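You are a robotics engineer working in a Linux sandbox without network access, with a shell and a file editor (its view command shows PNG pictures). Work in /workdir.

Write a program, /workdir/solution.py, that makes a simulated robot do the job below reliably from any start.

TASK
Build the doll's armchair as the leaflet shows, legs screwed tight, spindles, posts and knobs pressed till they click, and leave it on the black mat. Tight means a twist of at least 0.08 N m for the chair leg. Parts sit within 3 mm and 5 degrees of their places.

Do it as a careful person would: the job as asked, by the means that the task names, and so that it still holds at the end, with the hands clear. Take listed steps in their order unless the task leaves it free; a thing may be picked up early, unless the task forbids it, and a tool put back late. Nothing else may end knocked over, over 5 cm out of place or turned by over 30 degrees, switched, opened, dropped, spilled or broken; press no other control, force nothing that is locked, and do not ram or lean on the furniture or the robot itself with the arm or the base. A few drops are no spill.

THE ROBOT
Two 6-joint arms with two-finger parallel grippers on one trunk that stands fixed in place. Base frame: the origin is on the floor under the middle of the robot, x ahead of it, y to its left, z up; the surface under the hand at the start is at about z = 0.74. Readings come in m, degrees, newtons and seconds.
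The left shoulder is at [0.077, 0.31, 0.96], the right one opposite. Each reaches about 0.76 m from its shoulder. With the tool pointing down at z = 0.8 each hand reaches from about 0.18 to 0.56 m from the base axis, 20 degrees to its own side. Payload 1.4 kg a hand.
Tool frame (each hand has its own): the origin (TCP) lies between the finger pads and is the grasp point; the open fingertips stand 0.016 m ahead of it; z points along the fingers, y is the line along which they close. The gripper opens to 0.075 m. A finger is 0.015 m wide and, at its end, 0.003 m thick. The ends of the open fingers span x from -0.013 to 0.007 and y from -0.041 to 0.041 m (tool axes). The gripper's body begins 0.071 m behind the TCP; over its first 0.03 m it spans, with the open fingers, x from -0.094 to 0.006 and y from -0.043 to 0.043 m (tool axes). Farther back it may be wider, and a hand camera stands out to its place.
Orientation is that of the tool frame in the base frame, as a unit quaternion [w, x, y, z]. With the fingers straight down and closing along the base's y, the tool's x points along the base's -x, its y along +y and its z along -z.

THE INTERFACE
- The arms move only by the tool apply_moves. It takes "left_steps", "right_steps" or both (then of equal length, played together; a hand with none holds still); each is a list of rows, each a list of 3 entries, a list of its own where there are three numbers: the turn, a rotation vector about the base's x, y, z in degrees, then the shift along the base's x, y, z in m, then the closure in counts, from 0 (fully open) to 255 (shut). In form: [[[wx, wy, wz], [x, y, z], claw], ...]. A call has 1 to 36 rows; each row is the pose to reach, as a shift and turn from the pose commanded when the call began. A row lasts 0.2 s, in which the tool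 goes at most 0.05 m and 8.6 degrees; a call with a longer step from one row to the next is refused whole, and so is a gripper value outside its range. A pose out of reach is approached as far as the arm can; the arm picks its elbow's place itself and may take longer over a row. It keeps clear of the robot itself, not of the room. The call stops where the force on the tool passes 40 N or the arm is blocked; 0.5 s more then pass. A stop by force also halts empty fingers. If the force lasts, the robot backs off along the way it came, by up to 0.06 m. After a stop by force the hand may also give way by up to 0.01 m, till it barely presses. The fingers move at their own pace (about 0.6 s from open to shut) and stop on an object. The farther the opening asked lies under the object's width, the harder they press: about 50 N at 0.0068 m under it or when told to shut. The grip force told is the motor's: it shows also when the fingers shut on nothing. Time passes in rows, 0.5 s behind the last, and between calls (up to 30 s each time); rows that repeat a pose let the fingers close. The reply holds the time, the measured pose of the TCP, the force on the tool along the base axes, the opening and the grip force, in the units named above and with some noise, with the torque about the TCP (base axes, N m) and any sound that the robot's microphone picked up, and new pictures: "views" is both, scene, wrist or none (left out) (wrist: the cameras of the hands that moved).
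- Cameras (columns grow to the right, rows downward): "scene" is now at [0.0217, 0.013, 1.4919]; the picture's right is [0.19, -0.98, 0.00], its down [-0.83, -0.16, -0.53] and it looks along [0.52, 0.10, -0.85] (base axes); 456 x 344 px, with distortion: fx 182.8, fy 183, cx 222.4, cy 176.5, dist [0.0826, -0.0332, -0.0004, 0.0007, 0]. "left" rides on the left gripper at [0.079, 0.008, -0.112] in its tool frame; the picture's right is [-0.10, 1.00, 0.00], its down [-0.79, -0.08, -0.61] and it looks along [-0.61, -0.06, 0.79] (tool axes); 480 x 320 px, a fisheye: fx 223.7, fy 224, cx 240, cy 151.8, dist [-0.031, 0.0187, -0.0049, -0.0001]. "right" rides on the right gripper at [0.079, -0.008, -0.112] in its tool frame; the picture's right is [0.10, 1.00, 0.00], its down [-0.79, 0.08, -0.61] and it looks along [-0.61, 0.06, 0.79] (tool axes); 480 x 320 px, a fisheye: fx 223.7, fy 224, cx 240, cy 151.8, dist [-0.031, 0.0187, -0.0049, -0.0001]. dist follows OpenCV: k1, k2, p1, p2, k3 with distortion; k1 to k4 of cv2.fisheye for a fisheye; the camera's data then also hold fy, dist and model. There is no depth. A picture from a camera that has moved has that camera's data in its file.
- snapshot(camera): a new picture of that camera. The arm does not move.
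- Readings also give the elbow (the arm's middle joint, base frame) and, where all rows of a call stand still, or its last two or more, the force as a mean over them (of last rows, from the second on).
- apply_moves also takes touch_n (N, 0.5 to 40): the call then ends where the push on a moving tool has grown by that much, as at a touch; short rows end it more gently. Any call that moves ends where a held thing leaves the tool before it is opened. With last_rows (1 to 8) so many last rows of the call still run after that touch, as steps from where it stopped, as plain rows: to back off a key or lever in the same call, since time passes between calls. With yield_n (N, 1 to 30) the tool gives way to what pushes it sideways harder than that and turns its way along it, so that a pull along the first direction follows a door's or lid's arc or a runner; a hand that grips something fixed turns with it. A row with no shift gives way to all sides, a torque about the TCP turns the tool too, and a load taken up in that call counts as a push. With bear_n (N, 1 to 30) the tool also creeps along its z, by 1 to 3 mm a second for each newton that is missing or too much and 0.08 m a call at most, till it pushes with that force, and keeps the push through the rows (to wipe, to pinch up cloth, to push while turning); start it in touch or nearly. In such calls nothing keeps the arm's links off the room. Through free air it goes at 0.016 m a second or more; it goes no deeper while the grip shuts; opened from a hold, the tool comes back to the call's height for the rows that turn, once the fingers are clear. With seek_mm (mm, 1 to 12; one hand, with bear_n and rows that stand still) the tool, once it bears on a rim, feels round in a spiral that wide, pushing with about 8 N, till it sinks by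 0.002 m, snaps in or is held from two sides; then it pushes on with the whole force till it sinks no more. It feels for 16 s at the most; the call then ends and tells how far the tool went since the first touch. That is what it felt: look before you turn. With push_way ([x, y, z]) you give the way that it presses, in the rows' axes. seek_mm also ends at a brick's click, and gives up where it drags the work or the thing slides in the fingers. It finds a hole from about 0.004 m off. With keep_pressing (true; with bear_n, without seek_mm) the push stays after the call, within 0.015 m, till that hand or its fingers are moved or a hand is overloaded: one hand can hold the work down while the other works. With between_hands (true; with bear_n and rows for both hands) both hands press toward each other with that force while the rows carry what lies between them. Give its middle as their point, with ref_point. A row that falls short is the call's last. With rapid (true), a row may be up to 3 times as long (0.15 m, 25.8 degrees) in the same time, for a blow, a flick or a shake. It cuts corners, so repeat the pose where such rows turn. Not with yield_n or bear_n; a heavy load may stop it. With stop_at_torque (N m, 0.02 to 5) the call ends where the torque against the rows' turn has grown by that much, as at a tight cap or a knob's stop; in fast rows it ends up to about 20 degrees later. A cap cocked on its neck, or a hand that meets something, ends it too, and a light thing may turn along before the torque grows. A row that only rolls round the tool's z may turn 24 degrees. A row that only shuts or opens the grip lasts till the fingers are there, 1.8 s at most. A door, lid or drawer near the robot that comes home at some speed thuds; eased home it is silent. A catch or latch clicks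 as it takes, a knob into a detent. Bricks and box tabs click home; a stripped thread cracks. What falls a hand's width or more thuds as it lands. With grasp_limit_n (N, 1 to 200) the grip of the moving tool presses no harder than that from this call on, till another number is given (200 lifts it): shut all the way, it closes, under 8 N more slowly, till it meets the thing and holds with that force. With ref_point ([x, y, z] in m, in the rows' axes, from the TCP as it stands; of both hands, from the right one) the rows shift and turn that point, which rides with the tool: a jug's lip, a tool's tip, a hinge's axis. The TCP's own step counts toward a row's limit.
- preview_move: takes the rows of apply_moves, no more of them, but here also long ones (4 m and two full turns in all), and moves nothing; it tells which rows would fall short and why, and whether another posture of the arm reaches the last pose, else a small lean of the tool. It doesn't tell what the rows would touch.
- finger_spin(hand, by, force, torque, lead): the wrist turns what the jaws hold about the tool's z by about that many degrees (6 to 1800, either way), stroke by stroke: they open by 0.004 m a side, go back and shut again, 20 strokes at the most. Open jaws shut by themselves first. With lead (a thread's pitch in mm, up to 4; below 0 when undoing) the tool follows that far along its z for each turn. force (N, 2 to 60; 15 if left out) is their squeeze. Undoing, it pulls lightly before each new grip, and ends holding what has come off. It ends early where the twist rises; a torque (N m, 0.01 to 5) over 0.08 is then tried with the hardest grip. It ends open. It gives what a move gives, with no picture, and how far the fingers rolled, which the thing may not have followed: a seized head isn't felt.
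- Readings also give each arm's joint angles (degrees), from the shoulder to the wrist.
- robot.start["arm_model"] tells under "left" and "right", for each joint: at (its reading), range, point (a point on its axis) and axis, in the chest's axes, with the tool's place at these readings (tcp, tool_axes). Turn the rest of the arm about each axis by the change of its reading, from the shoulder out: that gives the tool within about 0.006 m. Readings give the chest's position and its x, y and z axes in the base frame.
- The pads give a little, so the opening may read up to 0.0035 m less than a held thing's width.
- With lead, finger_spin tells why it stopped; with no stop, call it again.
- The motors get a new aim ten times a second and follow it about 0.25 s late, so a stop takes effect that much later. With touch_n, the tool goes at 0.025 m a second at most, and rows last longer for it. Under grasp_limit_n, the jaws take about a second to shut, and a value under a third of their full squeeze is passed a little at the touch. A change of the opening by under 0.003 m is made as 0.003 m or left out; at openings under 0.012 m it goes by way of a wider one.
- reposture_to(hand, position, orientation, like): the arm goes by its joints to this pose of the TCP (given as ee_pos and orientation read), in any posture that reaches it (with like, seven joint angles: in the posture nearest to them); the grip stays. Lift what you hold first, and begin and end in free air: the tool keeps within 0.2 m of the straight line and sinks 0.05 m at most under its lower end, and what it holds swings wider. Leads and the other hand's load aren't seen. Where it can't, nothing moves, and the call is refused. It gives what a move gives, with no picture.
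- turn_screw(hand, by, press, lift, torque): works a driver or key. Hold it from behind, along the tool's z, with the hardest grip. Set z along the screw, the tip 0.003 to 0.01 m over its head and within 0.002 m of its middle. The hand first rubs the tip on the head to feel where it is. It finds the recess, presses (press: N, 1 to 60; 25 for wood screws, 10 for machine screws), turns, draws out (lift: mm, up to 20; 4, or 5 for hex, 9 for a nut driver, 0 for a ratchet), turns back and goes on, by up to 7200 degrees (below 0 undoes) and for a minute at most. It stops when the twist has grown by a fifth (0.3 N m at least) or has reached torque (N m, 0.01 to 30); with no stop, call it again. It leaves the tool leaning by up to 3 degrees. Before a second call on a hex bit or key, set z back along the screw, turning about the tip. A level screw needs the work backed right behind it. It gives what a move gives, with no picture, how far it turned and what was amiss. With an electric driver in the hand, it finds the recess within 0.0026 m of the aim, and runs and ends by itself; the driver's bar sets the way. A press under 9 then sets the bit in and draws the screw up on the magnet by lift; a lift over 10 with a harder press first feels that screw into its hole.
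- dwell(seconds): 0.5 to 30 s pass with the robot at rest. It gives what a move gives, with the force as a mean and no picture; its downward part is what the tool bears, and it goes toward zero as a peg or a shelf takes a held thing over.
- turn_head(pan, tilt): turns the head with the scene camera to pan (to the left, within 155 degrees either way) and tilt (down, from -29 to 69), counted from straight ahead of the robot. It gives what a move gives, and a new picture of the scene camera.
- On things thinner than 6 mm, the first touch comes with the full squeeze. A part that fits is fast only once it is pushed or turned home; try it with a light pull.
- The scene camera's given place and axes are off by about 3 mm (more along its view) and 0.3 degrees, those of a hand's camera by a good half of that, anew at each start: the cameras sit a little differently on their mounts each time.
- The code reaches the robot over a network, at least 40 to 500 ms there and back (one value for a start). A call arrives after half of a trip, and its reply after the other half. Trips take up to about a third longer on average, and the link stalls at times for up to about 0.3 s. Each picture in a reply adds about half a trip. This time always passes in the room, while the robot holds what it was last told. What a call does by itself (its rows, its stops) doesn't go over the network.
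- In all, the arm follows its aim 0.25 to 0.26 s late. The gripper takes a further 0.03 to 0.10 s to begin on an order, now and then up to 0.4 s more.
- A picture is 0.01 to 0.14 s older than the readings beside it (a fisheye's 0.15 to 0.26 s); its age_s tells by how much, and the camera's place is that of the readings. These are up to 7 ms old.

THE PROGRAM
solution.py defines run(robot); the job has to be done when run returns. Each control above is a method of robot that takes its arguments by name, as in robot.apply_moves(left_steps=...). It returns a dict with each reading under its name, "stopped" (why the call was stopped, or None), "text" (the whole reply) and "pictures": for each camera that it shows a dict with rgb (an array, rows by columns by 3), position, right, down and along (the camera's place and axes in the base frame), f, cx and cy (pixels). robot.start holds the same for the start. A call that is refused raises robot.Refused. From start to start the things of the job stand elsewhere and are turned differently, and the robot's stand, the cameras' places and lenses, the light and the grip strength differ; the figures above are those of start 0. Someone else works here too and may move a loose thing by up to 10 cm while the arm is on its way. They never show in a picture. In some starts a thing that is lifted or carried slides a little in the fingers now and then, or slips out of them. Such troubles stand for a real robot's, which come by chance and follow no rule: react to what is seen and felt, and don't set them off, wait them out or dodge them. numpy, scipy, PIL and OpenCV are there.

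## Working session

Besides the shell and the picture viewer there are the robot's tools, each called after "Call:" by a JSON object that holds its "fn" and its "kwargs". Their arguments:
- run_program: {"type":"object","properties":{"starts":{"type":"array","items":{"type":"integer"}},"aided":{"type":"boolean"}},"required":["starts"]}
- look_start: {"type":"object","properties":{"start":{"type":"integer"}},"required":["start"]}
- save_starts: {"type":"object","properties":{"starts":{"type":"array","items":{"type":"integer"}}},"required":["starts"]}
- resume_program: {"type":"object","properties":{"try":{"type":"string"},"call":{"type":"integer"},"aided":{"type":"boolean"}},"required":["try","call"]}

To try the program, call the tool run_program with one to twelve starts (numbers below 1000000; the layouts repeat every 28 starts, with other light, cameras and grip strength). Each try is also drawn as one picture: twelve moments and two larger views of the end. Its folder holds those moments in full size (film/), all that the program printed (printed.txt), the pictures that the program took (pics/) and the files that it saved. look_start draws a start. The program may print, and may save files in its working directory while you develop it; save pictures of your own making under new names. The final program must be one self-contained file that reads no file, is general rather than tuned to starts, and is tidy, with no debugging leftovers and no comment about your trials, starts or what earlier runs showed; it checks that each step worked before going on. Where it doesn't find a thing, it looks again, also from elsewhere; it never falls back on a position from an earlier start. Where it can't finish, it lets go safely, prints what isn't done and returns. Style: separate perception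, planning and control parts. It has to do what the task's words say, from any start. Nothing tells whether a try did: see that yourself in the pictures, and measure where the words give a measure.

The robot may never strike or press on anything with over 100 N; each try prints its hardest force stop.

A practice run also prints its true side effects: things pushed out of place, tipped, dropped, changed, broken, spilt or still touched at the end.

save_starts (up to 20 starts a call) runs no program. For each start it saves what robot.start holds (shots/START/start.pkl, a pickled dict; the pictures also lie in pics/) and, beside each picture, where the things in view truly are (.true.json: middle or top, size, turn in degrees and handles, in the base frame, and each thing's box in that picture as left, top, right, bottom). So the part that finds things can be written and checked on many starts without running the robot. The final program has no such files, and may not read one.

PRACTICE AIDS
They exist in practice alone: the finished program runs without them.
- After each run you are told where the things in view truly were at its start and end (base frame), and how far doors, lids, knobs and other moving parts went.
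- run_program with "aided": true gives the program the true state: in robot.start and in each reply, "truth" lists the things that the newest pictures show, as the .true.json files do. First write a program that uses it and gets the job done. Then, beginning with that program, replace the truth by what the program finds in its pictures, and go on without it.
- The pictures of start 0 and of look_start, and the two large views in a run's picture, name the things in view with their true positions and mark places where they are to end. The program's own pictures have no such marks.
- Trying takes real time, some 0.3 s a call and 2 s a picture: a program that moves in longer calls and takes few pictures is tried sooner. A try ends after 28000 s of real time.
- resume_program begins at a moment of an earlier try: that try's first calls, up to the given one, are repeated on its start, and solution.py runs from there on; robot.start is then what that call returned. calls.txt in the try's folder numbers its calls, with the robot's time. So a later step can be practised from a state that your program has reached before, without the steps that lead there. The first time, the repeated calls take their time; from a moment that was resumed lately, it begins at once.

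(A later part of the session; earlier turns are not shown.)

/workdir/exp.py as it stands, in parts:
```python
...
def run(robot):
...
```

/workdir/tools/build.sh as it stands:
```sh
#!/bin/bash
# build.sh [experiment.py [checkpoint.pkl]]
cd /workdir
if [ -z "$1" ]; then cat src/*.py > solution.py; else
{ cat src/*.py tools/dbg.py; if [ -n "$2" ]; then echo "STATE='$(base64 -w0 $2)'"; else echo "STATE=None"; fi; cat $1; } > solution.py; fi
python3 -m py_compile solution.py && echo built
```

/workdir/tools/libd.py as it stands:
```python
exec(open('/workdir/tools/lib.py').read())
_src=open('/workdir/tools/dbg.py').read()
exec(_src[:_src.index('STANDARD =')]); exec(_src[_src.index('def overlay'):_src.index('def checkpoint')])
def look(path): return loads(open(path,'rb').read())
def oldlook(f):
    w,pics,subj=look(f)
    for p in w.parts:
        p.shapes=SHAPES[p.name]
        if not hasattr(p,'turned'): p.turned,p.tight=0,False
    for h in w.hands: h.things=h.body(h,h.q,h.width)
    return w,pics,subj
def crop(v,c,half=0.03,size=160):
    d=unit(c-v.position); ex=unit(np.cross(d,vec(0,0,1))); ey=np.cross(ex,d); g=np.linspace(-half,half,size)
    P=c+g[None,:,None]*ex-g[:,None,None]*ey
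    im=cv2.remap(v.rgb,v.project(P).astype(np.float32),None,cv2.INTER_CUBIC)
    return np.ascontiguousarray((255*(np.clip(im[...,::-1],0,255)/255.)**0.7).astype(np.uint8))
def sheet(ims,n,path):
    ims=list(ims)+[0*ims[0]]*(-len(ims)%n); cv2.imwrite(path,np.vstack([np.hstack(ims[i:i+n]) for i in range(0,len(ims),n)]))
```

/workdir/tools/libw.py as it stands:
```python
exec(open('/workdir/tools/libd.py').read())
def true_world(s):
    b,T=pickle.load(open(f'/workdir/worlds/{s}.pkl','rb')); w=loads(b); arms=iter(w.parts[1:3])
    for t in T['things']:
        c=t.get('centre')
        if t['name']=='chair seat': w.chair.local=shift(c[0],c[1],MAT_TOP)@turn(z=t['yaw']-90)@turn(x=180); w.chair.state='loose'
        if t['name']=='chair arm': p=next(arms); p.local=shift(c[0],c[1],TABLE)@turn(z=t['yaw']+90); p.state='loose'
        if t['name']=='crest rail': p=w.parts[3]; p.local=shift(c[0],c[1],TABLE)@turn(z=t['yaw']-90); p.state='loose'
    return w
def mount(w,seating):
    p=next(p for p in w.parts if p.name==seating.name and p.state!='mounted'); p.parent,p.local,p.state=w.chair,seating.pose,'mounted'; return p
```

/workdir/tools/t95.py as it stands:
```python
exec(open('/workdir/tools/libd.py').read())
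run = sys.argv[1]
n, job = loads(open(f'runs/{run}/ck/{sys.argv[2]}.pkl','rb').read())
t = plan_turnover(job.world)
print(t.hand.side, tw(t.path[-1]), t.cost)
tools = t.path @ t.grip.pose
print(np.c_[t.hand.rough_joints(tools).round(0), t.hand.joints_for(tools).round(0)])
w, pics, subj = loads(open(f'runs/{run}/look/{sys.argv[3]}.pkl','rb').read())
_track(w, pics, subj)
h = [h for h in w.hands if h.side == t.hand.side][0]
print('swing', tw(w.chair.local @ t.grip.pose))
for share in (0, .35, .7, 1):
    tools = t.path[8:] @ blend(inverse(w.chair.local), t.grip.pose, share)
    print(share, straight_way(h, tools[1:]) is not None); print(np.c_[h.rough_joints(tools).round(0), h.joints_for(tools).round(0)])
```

```bash
cd /workdir; export OMP_NUM_THREADS=1; sed -i 's/^_track(w, pics, subj)/w.track(pics, subj)/' tools/t95.py; python3 tools/t95.py 021_start128 0383 0401 | tail -28
```

```text
 [-60.  50.  79.  18.  61.  55. -62.  52.  73.  26.  63.  48.]
 [-62.  54.  79.  10.  69.  64. -63.  57.  72.  21.  71.  54.]
 [-62.  56.  79.   7.  69.  64. -63.  58.  72.  19.  71.  54.]]
swing r[ -3.01 -11.95  -4.2 ] t[-0.4 -0.3  0.3]
0 False
[[-56.  55.  55.  53.  50.  37. -57.  58.  48.  59.  51.  32.]
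 [-59.  61.  49.  56.  59.  38. -60.  65.  39.  65.  60.  31.]
 [-61.  68.  43.  59.  68.  37. -62.  77.  25.  75.  69.  28.]
 [-62.  76.  35.  65.  76.  37. -63.  nan  nan  nan  77.  20.]
 [-62.  78.  35.  63.  76.  37. -63.  nan  nan  nan  77.  20.]]
0.35 True
[[-56.  49.  65.  42.  48.  41. -57.  51.  60.  47.  50.  36.]
 [-59.  54.  62.  42.  57.  42. -60.  57.  55.  50.  59.  36.]
 [-61.  59.  60.  42.  66.  45. -62.  63.  50.  53.  67.  36.]
 [-62.  65.  58.  39.  74.  49. -63.  71.  44.  57.  76.  36.]
 [-62.  66.  58.  37.  74.  49. -63.  72.  44.  55.  76.  36.]]
0.7 True
[[-56.  44.  74.  32.  46.  44. -57.  46.  69.  37.  48.  39.]
 [-58.  49.  72.  31.  55.  47. -60.  51.  66.  38.  57.  40.]
 [-61.  53.  71.  28.  63.  51. -62.  56.  64.  38.  65.  43.]
 [-62.  58.  71.  21.  71.  58. -63.  62.  62.  35.  74.  47.]
 [-62.  60.  71.  19.  71.  58. -63.  63.  62.  33.  74.  46.]]
1 True
[[-55.  40.  81.  24.  44.  46. -57.  42.  76.  28.  46.  41.]
 [-58.  45.  80.  22.  53.  50. -59.  46.  74.  28.  55.  44.]
 [-60.  50.  79.  18.  61.  55. -62.  51.  72.  26.  63.  48.]
 [-62.  54.  79.   9.  69.  64. -63.  56.  72.  21.  71.  54.]
 [-62.  56.  79.   7.  69.  64. -63.  58.  72.  19.  71.  54.]]
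```

```bash
cd /workdir; export OMP_NUM_THREADS=1; cat > tools/peak.py <<'EOF'
import sys, subprocess, resource, time
t = time.time(); subprocess.run(sys.argv[1:]); print('PEAK MB', resource.getrusage(resource.RUSAGE_CHILDREN).ru_maxrss // 1024, 'secs', int(time.time() - t))
EOF
(python3 tools/peak.py python3 tools/mock.py 15 fast exp vision > /tmp/m1.txt 2>&1 &) ; python3 tools/peak.py python3 tools/mock.py 13 fast > /tmp/m2.txt 2>&1; tail -5 /tmp/m2.txt | cut -c1-200; sleep 100; tail -5 /tmp/m1.txt | cut -c1-200
```

```text
The chair is built and stands on the mat.
start 13: robot 1173s calls 526 pics 164 cpu 93 takes 21 true mounted 16 yaw 0 [-0.022 -0.011]
PEAK MB 143 secs 94
[530 1146s w150] look 0.78/788 | seat 0.64 r[-0.01 -0.05 -0.1 ] t[-0.5 -0.5 -0. ]
[532 1148s w150] ## undone []
[532 1148s w150] ## END cpu 149
start 15: robot 1148s calls 532 pics 167 cpu 149 takes 20 true mounted 16 yaw -45 [-0.    -0.001]
PEAK MB 250 secs 150
```

```bash
cd /workdir; cat src/h2_finding.py; sed -n '/^class World/,$p' src/d_world.py
```

```text
# ======================================================================================
# Control: searching for the workplace and for the parts.
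# ======================================================================================

RECOGNISED = 0.66
HEAD_POSES = [(0, 55), (-15, 62), (15, 48)]


class Finder(Skills):
    def scene_view(self):
        return self.world.view("scene", self.rig.pictures("scene")["scene"])

    def survey(self):
        """Find the workplace, how the cameras sit on the hands, and how far off the hands' readings are."""
        world, rig = self.world, self.rig
        for hand in world.hands:
            rig.sweep(hand, [hand.joints_for(parking(hand))], 0.04)
        heads = iter(HEAD_POSES)
        while not world.survey(rig.pictures("scene")["scene"]):
            pan, tilt = next(heads, (None, None))
            if pan is None:
                raise Stuck("the workplace is not found")
            rig.call("turn_head", pan=pan, tilt=tilt)
        self.spot_chair()
        middle = world.station.position
        for hand in world.hands:
            for opening in (FULL_OPENING, 0.025):
                rig.set_opening(hand, opening)
                world.calibrate(hand, rig.pictures(hand.side)[hand.side])
            side = hand.linkage.sign
            for T in (tool_pose((middle[0] - 0.1, middle[1] + 0.15 * side, 0.97), -15 * side, 15),
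                      tool_pose((middle[0] - 0.08, middle[1] + 0.03 * side, 0.9), -30 * side, 25)):
                self.travel(hand, T)
                self.look([hand.side])
            self.park(hand)

    def recognise(self, part, view, guesses):
        """Whether a view shows a part, and no other of the same wood, about one of these poses. If not, the old belief stays."""
        belief, least = (part.state, part.parent, part.local, part.doubt), RECOGNISED
        alike = {other.name: other for other in self.world.parts
                 if other.state == "unseen" and other.name != part.name and other.shapes[0].material == part.shapes[0].material}
        for other in alike.values() if guesses else []:
            part.state = "unseen"
            rivals = self.world.candidates(other, view, carry(guesses[0], part.shapes[0].centre), 0.03)[:1]
            least = max(least, self.world.identify(other, view, rivals) if rivals else 0)
            other.state = "unseen"
        if guesses and self.world.identify(part, view, guesses) > least:
            return True
        part.state, part.parent, part.local, part.doubt = belief
        return False

    def spot_chair(self):
        """Search for the chair without moving a hand. Tells whether it was found."""
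        pictures = self.rig.pictures("scene", *[hand.side for hand in self.world.hands if hand.sees(self.chair.middle, 0.45)])
        self.world.track(pictures)
        return self.world.locate_chair([self.world.view(name, picture) for name, picture in pictures.items()])

    def peer(self, point, distance, across=None, part=None):
        """Bring a free hand's camera to where it sees a point well. Gives that hand, or None."""
        for hand in sorted(self.world.hands, key=lambda hand: length(point - hand.linkage.foot)):
            T = None if hand.held else viewpoint(self.world, hand, point, None, distance, across, part)
            if T is not None:
                with contextlib.suppress(NoWay):
                    self.travel(hand, T)
                    return hand
        return None

    def close_view(self, point, distance, across=None, part=None):
        """A view of a point from a hand's camera, in which the landmarks are where they should be; None if there is none."""
        hand = self.peer(point, distance, across, part)
        for _ in range(2) if hand else ():
            pictures = self.rig.pictures(hand.side)
            self.world.track(pictures)
            view = self.world.view(hand.side, pictures[hand.side])
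            if not self.world.belies(view):
                return view
            hand.shunned.append(hand.q)
            self.rig.call("dwell", seconds=1)
        return None

    def inspect(self, part, guess):
        """Look closely at where a part seems to lie, until it is seen from its side. Tells whether it is there."""
        shape, seen = part.shapes[0], False
        for _ in range(3):
            point = carry(guess, shape.centre)
            view = self.close_view(point, 0.13 + shape.radius, guess[:3, :3] @ part.lengthwise, part)
            if view is None or not self.recognise(part, view, self.world.candidates(part, view, point, 0.04)[:1]):
                break
            guess, seen = part.T, True
            if abs(unit(point - view.position) @ guess[:3, :3] @ part.lengthwise) < 0.55:
                break
        return seen

    def views_of_bench(self, part):
        """Ever more views to search for a part in: from the head, and then from the hands, until all of the bench is shown.

        The hands look first at what is hidden from the head, and near where the part was last or where its like lie.
        """
        alike = [other.position for other in self.world.parts if other.name == part.name and other.state == "loose"]
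        near = part.middle if part.taken_from is not None else alike[0] if alike else self.world.station.position
        for hand in self.world.hands:
            if not hand.held:
                self.park(hand)
        view, spots = self.scene_view(), self.world.bench_spots()
        spots = spots[np.argsort(np.linalg.norm((spots - near)[:, :2], axis=1) + 0.35 * view.bares(spots - (0, 0, 0.005), self.world.scene(view)))]
        yield view
        while len(spots):
            view, distances = self.close_view(spots[0], 0.22), np.linalg.norm(spots - spots[0], axis=1)
            if view is None:
                spots = spots[distances > 0.04]
                continue
            shown = view.bares(spots - (0, 0, 0.005), self.world.scene(view)) & (np.linalg.norm(spots - view.position, axis=1) < 0.38)
            spots = spots[~shown & (distances > 0.02)]
            yield view

    def search(self, part, views):
        """Inspect the places where some views seem to show a part, new places first. Tells whether it was found."""
        tried = []

        def visits(guess):
            return sum(length(carry(guess, part.shapes[0].centre) - carry(other, part.shapes[0].centre)) < 0.02 for other in tried)

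        for view in views:
            for guess in sorted(self.world.candidates(part, view)[:12], key=visits)[:3]:
                if visits(guess) < 2:
                    tried.append(guess)
                    if self.inspect(part, guess):
                        return True
        return False

    def find(self, part):
        if not self.search(part, self.views_of_bench(part)):
            raise Stuck(f"the {part.name} is not found")

    def find_chair(self):
        """Search for the chair, and make sure from close by of how it lies."""
        if self.spot_chair() or any(self.world.locate_chair([view]) for view in self.views_of_bench(self.chair)):
            self.peer(self.chair.middle, 0.26, part=self.chair)
            if self.spot_chair():
                return
        raise Stuck("the chair is not found")

    def find_loose_parts(self, thoroughly=False):
        """Look for the parts that have not been seen, and for those that have gone from where they lay."""
        for hand in self.world.hands:
            self.park(hand)
        view = self.scene_view()
        for part in sorted(self.world.parts[1:], key=lambda part: -np.ptp(part.shapes[0].probes[:, :3], axis=0).prod()):
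            if part.state == "loose" and self.world.is_gone(part, view):
                part.state, part.taken_from = "unseen", part.T
            if part.state == "unseen" and not self.search(part, [view]) and (thoroughly or part.name != "knob"):
                self.search(part, self.views_of_bench(part))

    def find_in_hand(self, part):
        """Find how a part has slid and swung between the fingers."""
        hand = part.parent
        self.post_watcher(hand, part.middle, [])
        pictures = self.rig.pictures(*self.eyes(hand, part.middle))
        self.world.find_between_pads(part, pictures, (0, 15, -15, 30, -30, 50, -50, 75, -75), (0, 0.01, -0.01))

    def is_in_place(self, part):
        """Whether a part that was missed in its rack or on the chair is there after all, seen from another side."""
        nearest = min(self.world.hands, key=lambda hand: length(hand.position - part.middle))
        hand = self.peer(part.middle, 0.2, part.middle - nearest.camera.position, part)
        parts = [part, self.chair] if part.state == "mounted" else [part]
        return hand is not None and part not in self.world.track(self.rig.pictures(hand.side), parts)

    def find_again(self, part):
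        if part.state == "held":
            self.find_in_hand(part)
        elif part is self.chair:
            self.find_chair()
        elif not (self.inspect(part, part.T) if part.state == "loose" else part.state != "unseen" and self.is_in_place(part)):
            part.attach(None)
            part.state, part.turned, part.done, part.taken_from = "unseen", 0.0, False, part.T
            self.find(part)
class World:
    def __init__(self, reply):
        self.hands = [Hand(side, reply) for side in ("left", "right")]
        self.station = Frame(shift(z=TABLE))
        self.head = None
        self.mat, self.bench, self.border = (Thing(name, shapes, np.eye(4), parent=self.station) for name, shapes in
                                             (("mat", MAT), ("bench", BENCH), ("border", BENCH_BORDER)))
        self.leaflet = Thing("leaflet", LEAFLET, shift(0.17), parent=self.station)
        self.pedestal = Thing("pedestal", PEDESTAL, np.eye(4))
        self.racks, self.parts = [], [Part(name) for name in ("seat", "arm", "arm", "crest", "knob", "knob")]
        self.chair = self.parts[0]
        for middle, (depth, width, height), foot, pitch, rods in RACKS:
            rack = Thing("rack", [Board(oblong(depth, width), 0, height, "rack")], shift(*millimetres(middle)), parent=self.station)
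            self.racks.append(rack)
            self.parts += [Part(name, pose(millimetres(0, pitch * (i - (len(rods) - 1) / 2), foot)), rack, "racked")
                           for i, name in enumerate(rods)]

    def other(self, hand):
        return self.hands[hand is self.hands[0]]

    def assembly(self, part):
        """A part and all that is mounted on it."""
        return [other for other in self.parts if part in other.lineage()]

    def balls(self, part):
        """Balls that stand for a part and all that is mounted on it, in its own axes."""
        return np.vstack([carry_probes(inverse(part.T) @ other.T, other.probes) for other in self.assembly(part)])

    def hand_for(self, name):
        """The hand on the side where the spare parts of a kind are."""
        sides = [part.position[1] for part in self.parts if part.name == name and part.state in ("racked", "loose")]
        return self.hands[bool(sum(sides) < 0)]

    def occupant(self, seating):
        """The part that is in a place on the chair, home or not; None if there is none."""
        for part in self.parts:
            if part.name == seating.name and part.state in ("held", "mounted"):
                offset = carry(inverse(self.chair.T @ seating.pose), part.position)
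                if length(offset[:2]) < 0.012 and offset[2] < seating.mouths[0] - 0.003:
                    return part
        return None

    def surroundings(self):
        fixtures = [self.mat, self.bench, self.border, self.leaflet, self.pedestal] + self.racks
        return fixtures + [part for part in self.parts if part.state != "unseen"]

    def foreseen(self):
        """The world as it may be near the end: the racks are empty, and the chair stands anywhere on the mat."""
        later, chair = copy.copy(self), Part("seat", self.station.T, state="loose")
        chair.shapes = CHAIR_ROOM
        later.parts = [chair] + [part for part in self.parts[1:] if part.state == "loose"]
        return later

    def scene(self, view):
        """All that may show in a view."""
        return self.surroundings() + view.bodies

    def view(self, name, picture):
        """A view. That of a hand's camera holds only until a hand is moved; that of the scene camera keeps."""
        if name == "scene":
            view = View(picture, np.eye(4), parent=self.head)
            view.bodies = [thing for hand in self.hands for thing in hand.body(Frame(hand.T), hand.q, hand.width)]
        else:
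            view = View(picture, np.eye(4), parent=self.hands[name == "right"].camera)
            view.bodies = [thing for hand in self.hands for thing in hand.things if (thing.name, hand.side) != ("camera", name)]
        return view

    def landmarks(self):
        return [self.mat, self.bench] + self.racks + [part for part in self.parts if part.state == "racked"]

    def belies(self, view):
        """Whether a view does not show the landmarks where they should be, as when the hand was still swaying."""
        share, count = Outline(view, self.landmarks(), self.scene(view)).support()
        return share < 0.3 and count > 40

    def match(self, views, hands, subjects):
        """Fit hands and parts to views."""
        matched = self.landmarks()
        matched += [part for part in self.parts if part not in matched and any(s in part.lineage() for s in subjects)]
        return fit(hands + subjects, [(view, matched, self.scene(view)) for view in views])

    def track(self, pictures, subjects=(), least=FOUND):
        """Bring the hands and these parts up to date with new pictures. Gives the parts that are not about where they were."""
        views, subjects = [self.view(name, picture) for name, picture in pictures.items()], list(subjects)
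        hands = [hand for hand in self.hands if any(hand in frame.lineage() for frame in views + subjects)]
        priors = [(frame, frame.local, frame.doubt) for frame in hands + subjects]
        missing = []
        for boldness in (1, 6, 0) if priors else ():
            for frame, local, doubt in priors:
                frame.local = local
                frame.doubt = doubt if frame in hands else widen(doubt, frame.drift() * (boldness if frame in missing else 1))
            sought = [part for part in subjects if boldness or part not in missing]
            outlines = self.match(views, hands, sought)
            if boldness:
                missing = [part for part in sought if share_found(outlines, self.assembly(part)) < least / (1 + part.elusive)]
            if not missing:
                break
        for hand in hands:
            hand.learn()
        return missing

    def calibrate(self, hand, picture):
        """Find how a camera sits on its hand, from the fingers in its picture."""
        view = self.view(hand.side, picture)
        tips = [Thing("finger", finger.shapes[:2], finger.local, parent=hand) for finger in hand.things[:2]]
        return fit([hand.camera], [(view, tips, self.scene(view))])

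    def survey(self, picture):
        """Find the workplace and the leaflet in a picture of the scene camera. Tells whether that worked."""
        self.head = Frame(View.reported(picture), spread(0.3, 0.3, 0.003, 0.005))
        view = self.view("scene", picture)
        self.station.local, self.station.doubt = pose(find_mat(view)), spread(yaw=2, xy=0.008)
        found = fit([self.head, self.station], [(view, self.landmarks(), self.scene(view))], 4)[0].support()[0] > 0.5
        tried = []
        for y, yaw in itertools.product((-0.08, 0, 0.08), (-9, 9)):
            self.leaflet.local, self.leaflet.doubt = shift(0.215, y) @ turn(z=yaw), spread(yaw=5, xy=0.03)
            outline = fit([self.leaflet], [(view, [self.leaflet], self.scene(view))], 4)[0]
            tried.append((np.prod(outline.support()), self.leaflet.local))
        self.leaflet.local = max(tried, key=lambda trial: trial[0])[1]
        return found

    def evidence(self, view, part, name=None):
        """Where a view shows the material of a part, or that of the parts of some name on it."""
        scene = [thing for thing in self.scene(view) if thing not in self.assembly(part)] + [Thing("beyond", BEYOND_BENCH, self.station.T)]
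        return Evidence(view, scene, SHAPES[name or part.name][0], TABLE + 0.01)

    def is_gone(self, part, view):
        """Whether a view shows bare bench where a loose part is believed to lie."""
        return self.evidence(view, part).likeness(part.shapes[0], part.T[None])[0] < -0.3

    def on_bench(self, points, margin=0.0):
        local = carry(inverse(self.station.T), points)[..., :2]
        return ((local > BENCH_SPAN[0] + margin) & (local < BENCH_SPAN[1] - margin)).all(-1)

    def bench_spots(self):
        """Points all over the bench in front of the leaflet at which a small part may lie."""
        spots = carry(self.station.T, [(x, y, 0.01) for x in np.arange(-0.21, 0.3, 0.015) for y in np.arange(-0.465, 0.47, 0.015)])
        free = np.min([thing.clearance(spots) for thing in self.surroundings()], axis=0) > 0.007
        behind, beside, _ = carry(inverse(self.leaflet.T), spots).T
        return spots[free & ((behind < 0) | (np.abs(beside) > 0.22))]

    def floor_at(self, point):
        return MAT_TOP if np.abs(carry(inverse(self.station.T), point)[:2]).max() < MAT_SIDE / 2 else TABLE

    def stands_on_mat(self):
        feet = carry(inverse(self.station.T) @ self.chair.T, millimetres([(x, y, -118) for x, y in STUDS]))
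        return self.chair.T[2, 2] > 0.99 and np.abs(feet[:, :2]).max() < MAT_SIDE / 2 - 0.005

    def have_room(self, part, points):
        """At which of some points the middle of a part would not be inside something else."""
        others = self.racks + [other for other in self.parts if other.state != "unseen" and other is not part]
        return np.min([other.clearance(points) for other in others], axis=0) > 0.004

    def guesses(self, part, evidence, near=None, within=1.0):
        """The likeliest ways for a part to lie where a view shows its material."""
        shape, found = part.shapes[0], []
        for rank, rest in enumerate(RESTS[part.name]):
            spots = evidence.view.on_level(evidence.pixels, TABLE + carry(rest, shape.centre)[2])
            spots = spots[self.on_bench(spots) & (near is None or np.linalg.norm((spots - near)[:, :2], axis=1) < within)]
            pitch = max(0.003, shape.radius / 18)
            spots = spots[np.unique(np.round(spots / pitch), axis=0, return_index=True)[1]]
            spots = spots[self.have_room(part, spots)]
            yaws = turns(2, np.arange(0, 180, 7.5 if shape.radius > 0.02 else 45))
            for some in np.array_split(spots, 1 + len(spots) // 100) if len(spots) else []:
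                poses = (np.array([shift(x, y, self.floor_at((x, y, 0))) for x, y, _ in some])[:, None] @ yaws @ rest).reshape(-1, 4, 4)
                scores = evidence.likeness(shape, poses) - 0.02 * rank - 0.1 * ~self.on_bench(origin(poses), 0.025)
                found += [(scores[i], poses[i]) for i in scores.reshape(len(some), -1).argmax(1) + len(yaws) * np.arange(len(some))]
        return sorted(found, key=lambda guess: -guess[0])

    def candidates(self, part, view, near=None, within=1.0):
        """Poses at distinct places where a view seems to show a part, the likeliest first."""
        found, middle = [], part.shapes[0].centre
        for score, T in self.guesses(part, self.evidence(view, part), near, within):
            if score > 0.3 and all(length(carry(T, middle) - carry(other, middle)) > 0.018 for other in found):
                found.append(T)
        return found

    def identify(self, part, view, guesses):
        """Try the ways in which a part may lie about some guessed poses, and keep the one that suits the view best.

        Gives the share of its outline that is found then.
        """
        shape, tried = part.shapes[0], []
        sizes = np.ptp(shape.probes[:, :3], axis=0)
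        step, doubt = (180, 4) if sizes.max() > 2 * np.median(sizes) else (30, 10)
        part.state = "loose"
        for guess, (rank, rest) in itertools.product(guesses, enumerate(RESTS[part.name])):
            middle, along = carry(guess, shape.centre), heading(rest[:3, :3] @ part.lengthwise)
            for yaw in heading(guess[:3, :3] @ part.lengthwise) + np.arange(0, 360, 360 if upright_turning(part, rest) else step):
                stand = Frame(shift(*middle[:2], self.floor_at(middle)) @ turn(z=yaw), spread(yaw=doubt, xy=0.005))
                stand.doubt[3, 3] *= 2.5 if step == 180 else 1
                part.parent, part.local = stand, turn(z=-along) @ rest
                share, count = fit([stand], [(view, [part], self.scene(view))], 4)[0].support()
                share *= self.have_room(part, part.middle[None])[0]
                tried.append(((share - 0.5 - 0.03 * (rank > 0)) * count, share * count / (count + 2), part.T))
        _, share, part.local = max(tried, key=lambda trial: trial[0])
        part.parent = None
        part.doubt = part.drift()
        return share

    def find_between_pads(self, part, pictures, swings, slides):
        """Find how a held part has swung and slid, from guesses at both. Tells whether it was found; if not, the old belief stays."""
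        views, parts, before = [self.view(name, picture) for name, picture in pictures.items()], self.assembly(part), part.local
        tried = [(FOUND, before)]
        for angle, x, z in itertools.product(swings, slides, slides):
            part.local = shift(x, 0, z) @ turn(y=angle) @ before
            part.doubt = seen_from(part.local, np.diag(np.r_[np.radians([3, 6, 3]), 0.006, 0.0005, 0.006]))
            tried.append((share_found(fit([part], [(view, parts, self.scene(view)) for view in views], 4), parts), part.local))
        share, part.local = max(tried, key=lambda trial: trial[0])
        part.doubt = 2 * part.drift()
        return share > FOUND

    def chair_rests(self):
        """The ways in which the chair can lie; it has more of them once it has its legs."""
        count, sides = len(self.assembly(self.chair)), [turn(x=180 - SIDE_ANGLE) @ turn(z=yaw) for yaw in (0, 90)]
        attitudes = [turn(x=180)] * (count <= 5) + [np.eye(4)] * (count >= 5) + sides * (count == 5)
        return [resting(self.balls(self.chair), SHAPES["seat"][0].centre, T) for T in attitudes]

    def chair_guesses(self, views):
        """Distinct poses in which the chair would best cover what some views show of its woods."""
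        seat, found = SHAPES["seat"][0], []
        legs = [carry(part.local, part.probes[:, :3]) for part in self.assembly(self.chair) if part.name == "leg"]
        rim = halo(seat)[np.abs(halo(seat)[:, 2] - seat.centre[2]) < 0.008]
        woods = [(self.evidence(view, self.chair), self.evidence(view, self.chair, "leg")) for view in views]
        for rest in self.chair_rests():
            spots = np.vstack([dark.view.on_level(dark.pixels, MAT_TOP + carry(rest, seat.centre)[2]) for dark, _ in woods])
            spots = np.unique(np.round(spots[self.on_bench(spots, 0.05), :2] / 0.01), axis=0) * 0.01
            places = np.array([shift(x, y, MAT_TOP) for x, y in spots]).reshape(-1, 4, 4)
            for yaw in range(0, 360, 10) if len(places) else []:
                poses = places @ turn(z=yaw) @ rest
                scores = sum(dark.filling(0.9 * seat.probes[:, :3], poses) - 0.5 * dark.filling(rim, poses)
                             + (light.filling(np.vstack(legs), poses) if legs else 0) for dark, light in woods)
                found.append((scores.max(), poses[scores.argmax()]))
        guesses = []
        for _, T in sorted(found, key=lambda guess: -guess[0]):
            if all(gap(T, other)[0] > 0.02 or gap(T, other)[1] > 15 for other in guesses) and len(guesses) < 12:
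                guesses += [T, T @ turn(z=180)]
        return guesses

    def locate_chair(self, views):
        """Search some views for the chair, best liking it turned as before. Tells whether it was found; if not, the old belief stays."""
        chair, parts, before = self.chair, self.assembly(self.chair), self.chair.local
        tried, guesses = [(0.0, chair.state, before)], [before] * (chair.state != "unseen") + self.chair_guesses(views)
        chair.state = "loose"
        for chair.local in guesses:
            chair.doubt = chair.doubt_on_bench(tilt=1.5 * (abs(chair.T[2, 2]) < 0.9) + 0.2, yaw=5, xy=0.007, z=0.0015)
            outlines = fit([chair], [(view, parts, self.scene(view)) for view in views], 4)
            share = share_found(outlines, parts) - 0.04 * gap(before, chair.local)[1] / 180
            tried.append(((share - FOUND) * sum(len(outline.points) for outline in outlines), "loose", chair.local))
        merit, chair.state, chair.local = max(tried, key=lambda trial: trial[0])
        chair.doubt = 2 * chair.drift()
        return merit > 0


def upright_turning(part, T):
    return isinstance(part.shapes[0], Turning) and abs(T[2, 2]) > 0.9
```

```bash
cd /workdir; pkill -f tools/mock.py; cat exp.py | tail -30; bash tools/build.sh exp.py; rm -rf bak/src_run22; cp -r src bak/src_run22; nohup bash -c 'while true; do echo "$(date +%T) $(free -m | awk "/Mem/{print \$3, \$7}") $(ps -eo rss --sort=-rss | sed -n 2,3p | tr "\n" " ")"; sleep 20; done' > /tmp/mem.log 2>&1 &
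sleep 1
```

```text
    DBG['robot'] = robot
    job = None
    try:
        if robot.start['time_s'] > 0:
            DBG['n'], old = loads(base64.b64decode(STATE))
            job = revive(old); JOB.append(job)
        else:
            job = Job(Rig(robot, World(robot.start))); JOB.append(job)
            job.get_ready(); checkpoint(job, '## ready')
        body(job)
    except Exception:
        note('FAILED', traceback.format_exc())
    try:
        job.clear_away(); note('undone', job.left_undone())
    except Exception:
        note('FAILED', traceback.format_exc())
    pickle.dump(DBG['log'], open('log.pkl', 'wb')); note('END cpu %.0f' % time.process_time())
def revive(old): return Job(old.rig)
class TooLong(Exception): pass
_c2 = Rig.call
def call2(self, control, **kw):
    if DBG['t'] > LIMIT[0]: LIMIT[0] = 1e9; raise TooLong()
    return _c2(self, control, **kw)
Rig.call = call2; LIMIT = [3300]
def body(job):
    try: job.assemble()
    except Stuck as t: note('GIVING UP', t); CUR.clear()
def after_travel(s, r, hand, T, *a, **k):
    if gap(hand.T, T)[0] > 0.01: say('travel miss', hand.side, mm(origin(hand.T) - origin(T)), hand.q.round(0))
wrap_method(Rig, 'travel', after=after_travel)
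built
```

Call:
{"fn": "run_program", "kwargs": {"starts": [129,130,131,132,133,134,135,136,138,139,153,155]}}

```text
start 129: the program ran to its end; ended at 2003 s after 829 calls; force stops 0; side effects: none; picture: runs/022_start129/film.png
truly, at the start (base frame, m): black mat top [0.48, -0.062, 0.742], turned -90.0 degrees; chair seat middle [0.481, -0.072, 0.757], turned 89.0 degrees; chair arm middle [0.306, 0.069, 0.747], turned -178.0 degrees; chair arm middle [0.478, 0.298, 0.747], turned -99.0 degrees; crest rail middle [0.299, -0.236, 0.753], turned 87.0 degrees; chair leg middle [0.59, 0.277, 0.796], turned 90.0 degrees; chair leg middle [0.59, 0.221, 0.796], turned 90.0 degrees; chair leg middle [0.59, 0.165, 0.796], turned 90.0 degrees; chair leg middle [0.59, 0.109, 0.796], turned 90.0 degrees; dark back spindle middle [0.48, -0.252, 0.826], turned -90.0 degrees; dark back spindle middle [0.48, -0.297, 0.826], turned -90.0 degrees; dark back spindle middle [0.48, -0.343, 0.826], turned -90.0 degrees; tall back post middle [0.59, -0.346, 0.84], turned -90.0 degrees; tall back post middle [0.59, -0.395, 0.84], turned -90.0 degrees; short arm post middle [0.59, -0.25, 0.789], turned -90.0 degrees; short arm post middle [0.59, -0.298, 0.789], turned -90.0 degrees
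truly, at the end (base frame, m): black mat top [0.48, -0.062, 0.742], turned -90.0 degrees; chair seat middle [0.459, -0.073, 0.846], turned -120.0 degrees; chair arm middle [0.431, -0.131, 0.922], turned -120.0 degrees; chair arm middle [0.496, -0.021, 0.922], turned -120.0 degrees; crest rail middle [0.505, -0.1, 1.007], turned 60.0 degrees; chair leg middle [0.38, -0.1, 0.792], turned -121.0 degrees; chair leg middle [0.445, 0.01, 0.792], turned -76.0 degrees; chair leg middle [0.478, -0.158, 0.792], turned -92.0 degrees; chair leg middle [0.543, -0.048, 0.792], turned -62.0 degrees; dark back spindle middle [0.52, -0.074, 0.926], turned -46.0 degrees; dark back spindle middle [0.505, -0.1, 0.926], turned -16.0 degrees; dark back spindle middle [0.49, -0.126, 0.926], turned -31.0 degrees; tall back post middle [0.538, -0.045, 0.94], turned -1.0 degrees; tall back post middle [0.473, -0.155, 0.94], turned -31.0 degrees; short arm post middle [0.462, 0.0, 0.889], turned -46.0 degrees; short arm post middle [0.397, -0.111, 0.889], turned -45.0 degrees
0.  0. ] | knob 0.82 r[ 0.5   1.84 -1.71] t[-0.4 -0.2 -0.7] | seat 0.82 r[-0.15 -0.22  0.37] t[ 0.7 -1.1  0.2]
[810 1954s w2772] left [ 0.5256 -0.0382  1.0488] q [-37.  28.  73.  18.   7.  -3.] lag [-0.4 -0.7  0.4 -0.5  0.7 -0.2] F [ 5.2 -3.4  2.1] M [ 0.05  0.06 -0.04] w 17.7 miss [ 0.3 -1.  -3.7] [ 0.2  0.2 -0.4]
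[812 1954s w2775] look 0.76/641 0.89/464 | l  r[-0.05 -0.02 -0.08] t[ 0.4 -0.2  0.1] | r  r[ 0.01 -0.03  0.02] t[-0.1  0.2 -0. ] | knob 0.79 r[-0.14  0.19 -0.16] t[ 0.1 -0.1  0.1] | seat 0.79 r[-0.02 -0.12 -0.03] t[ 0.2 -0.3  0.2]
[814 1957s w2779]   settle True knob pins [[0.3, -0.2, 14.7]] tilt [-0.1  0.  -0.1] F [ 2.9 -2.5  0.8] click False
[815 1960s w2784] left [ 0.5262 -0.0383  1.0458] q [-37.  28.  76.  15.   7.  -3.] lag [-0.  -0.4  1.1 -0.6  0.5  0.5] F [ 2.8 -2.6  3.3] M [-0.04  0.06  0.04] w 17.7 miss [ 1.3 -1.2  5.1] [-0.5 -0.5 -0.1]
[815 1960s w2784]   rel knob pins [[2.0, -0.4, 10.2]] tilt [-0.2 -0.7 -0.1] F [ 2.8 -2.6  3.3] click False
[815 1960s w2784] ##   landed 12.0 knob pins [[2.0, -0.4, 10.2]] tilt [-0.2 -0.7 -0.1] F [ 2.8 -2.6  3.3] click False
[817 1970s w2809] left [ 0.5248 -0.0364  1.0378] q [-37.  28.  76.  16.   7.  -3.] lag [ 0.  -0.9  0.9 -1.5  0.   0.5] F [ 3.8 -3.5  3.9] M [-0.01  0.04  0.05] w 17.7 miss [-0.1  0.8 -4.9] [ 0.5  0.9 -0.2]
[817 1970s w2809]   rel knob pins [[-0.8, 0.6, 1.9]] tilt [-0.   1.  -0.2] F [ 3.8 -3.5  3.9] click False
[817 1970s w2809] ##   scrubbed knob pins [[-0.8, 0.6, 1.9]] tilt [-0.   1.  -0.2] F [ 3.8 -3.5  3.9] click False
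[817 1970s w2809] ##  engaged 12.0 knob pins [[-0.8, 0.6, 1.9]] tilt [-0.   1.  -0.2] F [ 3.8 -3.5  3.9] click False
[818 1973s w2815] left [ 0.5258 -0.0376  1.0379] q [-37.  28.  77.  13.   7.  -3.] lag [-0.4 -0.4  0.9 -0.6  0.2  0.2] F [ 2.3 -1.4  1.4] M [ 0.02  0.08 -0.03] w 17.7 miss [ 0.9 -0.5  3.3] [-0.2 -0.4  0.1]
[818 1973s w2815]   rel knob pins [[1.1, 0.1, 2.4]] tilt [ 0.1 -0.4  0.1] F [ 2.3 -1.4  1.4] click False
[819 1980s w2831] apply_moves heard: snap
[819 1980s w2831] ##   push 19.0 knob pins [[0.7, -0.3, 1.3]] tilt [ 0.2 -0.8  0.3] F [0.8 0.7 0. ] click True 
[822 1987s w2840] left [ 0.4849 -0.0166  1.0599] q [-38.  17.  88.  13.   8.  -3.] lag [-0.4 -0.6  0.4  0.8  0.4 -0.1] F [ 3.7 -1.9  1.7] M [-0.03 -0.05 -0.05] w 29.9 miss [ 1.  -1.1 -0.7] [-0.1 -0.2 -0.1]
[822 1987s w2840] CHECKPOINT ## mounted knob
[827 2000s w2849] look 0.84/788 | seat 0.74 r[-0.    0.04 -0.3 ] t[ 0.8 -0.2  0.1]
[829 2003s w2851] ## undone []
[829 2003s w2851] ## END cpu 128

start 130: the program ran to its end; ended at 2431 s after 922 calls; force stops 0; side effects: none; picture: runs/022_start130/film.png
truly, at the start (base frame, m): black mat top [0.38, 0.038, 0.742], turned -90.0 degrees; chair seat middle [0.395, 0.03, 0.757], turned 91.0 degrees; chair arm middle [0.258, 0.202, 0.747], turned 131.0 degrees; chair arm middle [0.341, 0.39, 0.747], turned -167.0 degrees; crest rail middle [0.222, -0.047, 0.753], turned 102.0 degrees; chair leg middle [0.49, 0.377, 0.796], turned 90.0 degrees; chair leg middle [0.49, 0.321, 0.796], turned 90.0 degrees; chair leg middle [0.49, 0.265, 0.796], turned 90.0 degrees; chair leg middle [0.49, 0.209, 0.796], turned 90.0 degrees; dark back spindle middle [0.38, -0.151, 0.826], turned -90.0 degrees; dark back spindle middle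 [0.38, -0.197, 0.826], turned -90.0 degrees; dark back spindle middle [0.38, -0.243, 0.826], turned -90.0 degrees; tall back post middle [0.49, -0.246, 0.84], turned -90.0 degrees; tall back post middle [0.49, -0.294, 0.84], turned -90.0 degrees; short arm post middle [0.49, -0.15, 0.789], turned -90.0 degrees; short arm post middle [0.49, -0.198, 0.789], turned -90.0 degrees
truly, at the end (base frame, m): chair seat middle [0.361, 0.048, 0.846], turned -91.0 degrees; chair arm middle [0.364, -0.015, 0.922], turned -91.0 degrees; chair arm middle [0.367, 0.112, 0.922], turned -92.0 degrees; crest rail middle [0.414, 0.047, 1.007], turned 89.0 degrees; chair leg middle [0.308, 0.113, 0.792], turned -106.0 degrees; chair leg middle [0.305, -0.014, 0.792], turned -166.0 degrees; dark back spindle middle [0.415, 0.077, 0.926], turned -60.0 degrees; dark back spindle middle [0.414, 0.047, 0.926], turned -16.0 degrees; dark back spindle middle [0.413, 0.017, 0.926], turned -30.0 degrees; tall back post middle [0.416, 0.111, 0.94], turned -62.0 degrees; tall back post middle [0.413, -0.017, 0.94], turned -17.0 degrees; short arm post middle [0.328, 0.113, 0.889], turned -17.0 degrees; short arm post middle [0.325, -0.015, 0.889], turned -32.0 degrees; acorn knob middle [0.413, -0.017, 1.034], turned 114.0 degrees; acorn knob middle [0.416, 0.111, 1.034], turned 120.0 degrees; red finial middle [0.32, 0.645, 0.751], turned -90.0 degrees
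  0.16 -0.29] t[ 0.1  0.3 -0.2] | r  r[ 0.29 -0.31 -0.03] t[-1.1  0.4 -0. ] | knob 0.87 r[0.27 2.35 0.17] t[-0.   0.1  0.1] | seat 0.74 r[-0.08  0.07 -0.15] t[-1.1 -2.4 -0.1]
[901 2377s w3224] left [0.4159 0.1174 1.0517] q [-10.   5.  99.  41. -56.  49.] lag [-0.1 -0.6  0.8 -1.1 -0.3 -0.4] F [4.3 0.2 2.4] M [0.04 0.   0.02] w 17.5 miss [ 0.4 -0.8  1.2] [-0.   0.2  0. ]
[903 2377s w3226] look 0.82/551 0.72/350 | l  r[ 0.15  0.03 -0.17] t[-0.2  0.3  0. ] | r  r[ 0.03  0.16 -0.04] t[ 0.8  0.1 -0.2] | knob 0.86 r[-0.32 -0.03 -0.59] t[ 0.  -0.2  0. ] | seat 0.74 r[-0.01  0.07  0.01] t[0.  0.1 0.1]
[907 2384s w3232]   settle False knob pins [[0.9, -0.3, 14.3]] tilt [-0.1  0.1 -0.2] F [4.4 0.6 0.6] click False
[908 2387s w3236] left [0.4163 0.1175 1.0439] q [-10.   4. 101.  38. -56.  48.] lag [-0.  -0.6  1.9 -2.2 -0.2 -0.8] F [3.5 0.8 4.1] M [0.07 0.03 0.03] w 17.5 miss [ 0.6 -0.9  5.5] [ 0.  -0.1 -0.2]
[908 2387s w3236]   rel knob pins [[1.0, 0.3, 10.4]] tilt [ 0.1 -0.  -0.2] F [3.5 0.8 4.1] click False
[908 2387s w3236] ##   landed 12.0 knob pins [[1.0, 0.3, 10.4]] tilt [ 0.1 -0.  -0.2] F [3.5 0.8 4.1] click False
[910 2396s w3254] left [0.4156 0.1192 1.0363] q [-10.   4. 102.  38. -55.  48.] lag [-0.2  0.   0.7 -1.5 -0.7  0.6] F [0.7 0.7 4.5] M [0.06 0.09 0.07] w 17.5 miss [-0.2  0.8 -4.2] [0.3 1.3 0.4]
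[910 2396s w3254]   rel knob pins [[-1.0, -0.2, 2.7]] tilt [-1.2  0.6  0.4] F [0.7 0.7 4.5] click False
[910 2396s w3254] ##   scrubbed knob pins [[-1.0, -0.2, 2.7]] tilt [-1.2  0.6  0.4] F [0.7 0.7 4.5] click False
[910 2396s w3254] ##  engaged 12.0 knob pins [[-1.0, -0.2, 2.7]] tilt [-1.2  0.6  0.4] F [0.7 0.7 4.5] click False
[911 2399s w3259] left [0.4153 0.1184 1.0361] q [-10.   4. 103.  36. -56.  48.] lag [-0.5 -0.4  1.3 -1.9 -0.2  0. ] F [1.9 0.4 1.1] M [0.03 0.03 0.  ] w 17.5 miss [-0.4  0.   3.7] [-0.1 -0.  -0.2]
[911 2399s w3259]   rel knob pins [[-0.1, -0.4, 2.6]] tilt [-0.  -0.1 -0.2] F [1.9 0.4 1.1] click False
[912 2406s w3274] apply_moves heard: snap
[912 2406s w3274] ##   push 19.0 knob pins [[-0.3, -0.8, 1.6]] tilt [ 0.7 -0.4 -0.2] F [0.1 0.5 0.8] click True 
[915 2414s w3282] left [0.4028 0.1631 1.0599] q [ -2.   2.  98.  53. -60.  60.] lag [-0.1 -0.2 -0.4  0.  -0.2  0.4] F [-0.9 -1.  -2.8] M [ 0.06 -0.01  0.05] w 29.6 miss [-0.7 -0.7  0.9] [-0.2  0.3 -0.1]
[915 2414s w3282] CHECKPOINT ## mounted knob
[920 2428s w3290] look 0.82/642 | seat 0.74 r[-0.02 -0.    0.45] t[1.4 0.6 0.1]
[922 2431s w3292] ## undone []
[922 2431s w3292] ## END cpu 293

start 131: the program ran to its end; ended at 1807 s after 764 calls; force stops 0; side effects: none; picture: runs/022_start131/film.png
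truly, at the start (base frame, m): black mat top [0.33, 0.088, 0.742], turned -90.0 degrees; chair seat middle [0.334, 0.08, 0.757], turned 97.0 degrees; chair arm middle [0.306, 0.327, 0.747], turned 35.0 degrees; chair arm middle [0.427, 0.527, 0.747], turned -37.0 degrees; crest rail middle [0.6, -0.297, 0.753], turned 146.0 degrees; chair leg middle [0.44, 0.427, 0.796], turned 90.0 degrees; chair leg middle [0.44, 0.371, 0.796], turned 90.0 degrees; chair leg middle [0.44, 0.315, 0.796], turned 90.0 degrees; chair leg middle [0.44, 0.259, 0.796], turned 90.0 degrees; dark back spindle middle [0.33, -0.101, 0.826], turned -90.0 degrees; dark back spindle middle [0.33, -0.147, 0.826], turned -90.0 degrees; dark back spindle middle [0.33, -0.193, 0.826], turned -90.0 degrees; tall back post middle [0.44, -0.196, 0.84], turned -90.0 degrees; tall back post middle [0.44, -0.244, 0.84], turned -90.0 degrees; short arm post middle [0.44, -0.1, 0.789], turned -90.0 degrees; short arm post middle [0.44, -0.148, 0.789], turned -90.0 degrees
truly, at the end (base frame, m): chair seat middle [0.309, 0.078, 0.846], turned -90.0 degrees; chair arm middle [0.314, 0.014, 0.922], turned -90.0 degrees; chair arm middle [0.314, 0.142, 0.922], turned -90.0 degrees; crest rail middle [0.363, 0.078, 1.007], turned -90.0 degrees; chair leg middle [0.254, 0.014, 0.792], turned -62.0 degrees; chair leg middle [0.254, 0.142, 0.792], turned -90.0 degrees; dark back spindle middle [0.362, 0.108, 0.926], turned -31.0 degrees; dark back spindle middle [0.362, 0.078, 0.926], turned -1.0 degrees; dark back spindle middle [0.362, 0.048, 0.926], turned -45.0 degrees; tall back post middle [0.362, 0.142, 0.94], turned -45.0 degrees; tall back post middle [0.362, 0.014, 0.94], turned -29.0 degrees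; short arm post middle [0.274, 0.142, 0.889], turned -75.0 degrees; short arm post middle [0.274, 0.014, 0.889], turned -45.0 degrees; acorn knob middle [0.362, 0.142, 1.034], turned 147.0 degrees; acorn knob middle [0.362, 0.014, 1.034], turned -124.0 degrees; red finial middle [0.27, 0.695, 0.751], turned -90.0 degrees
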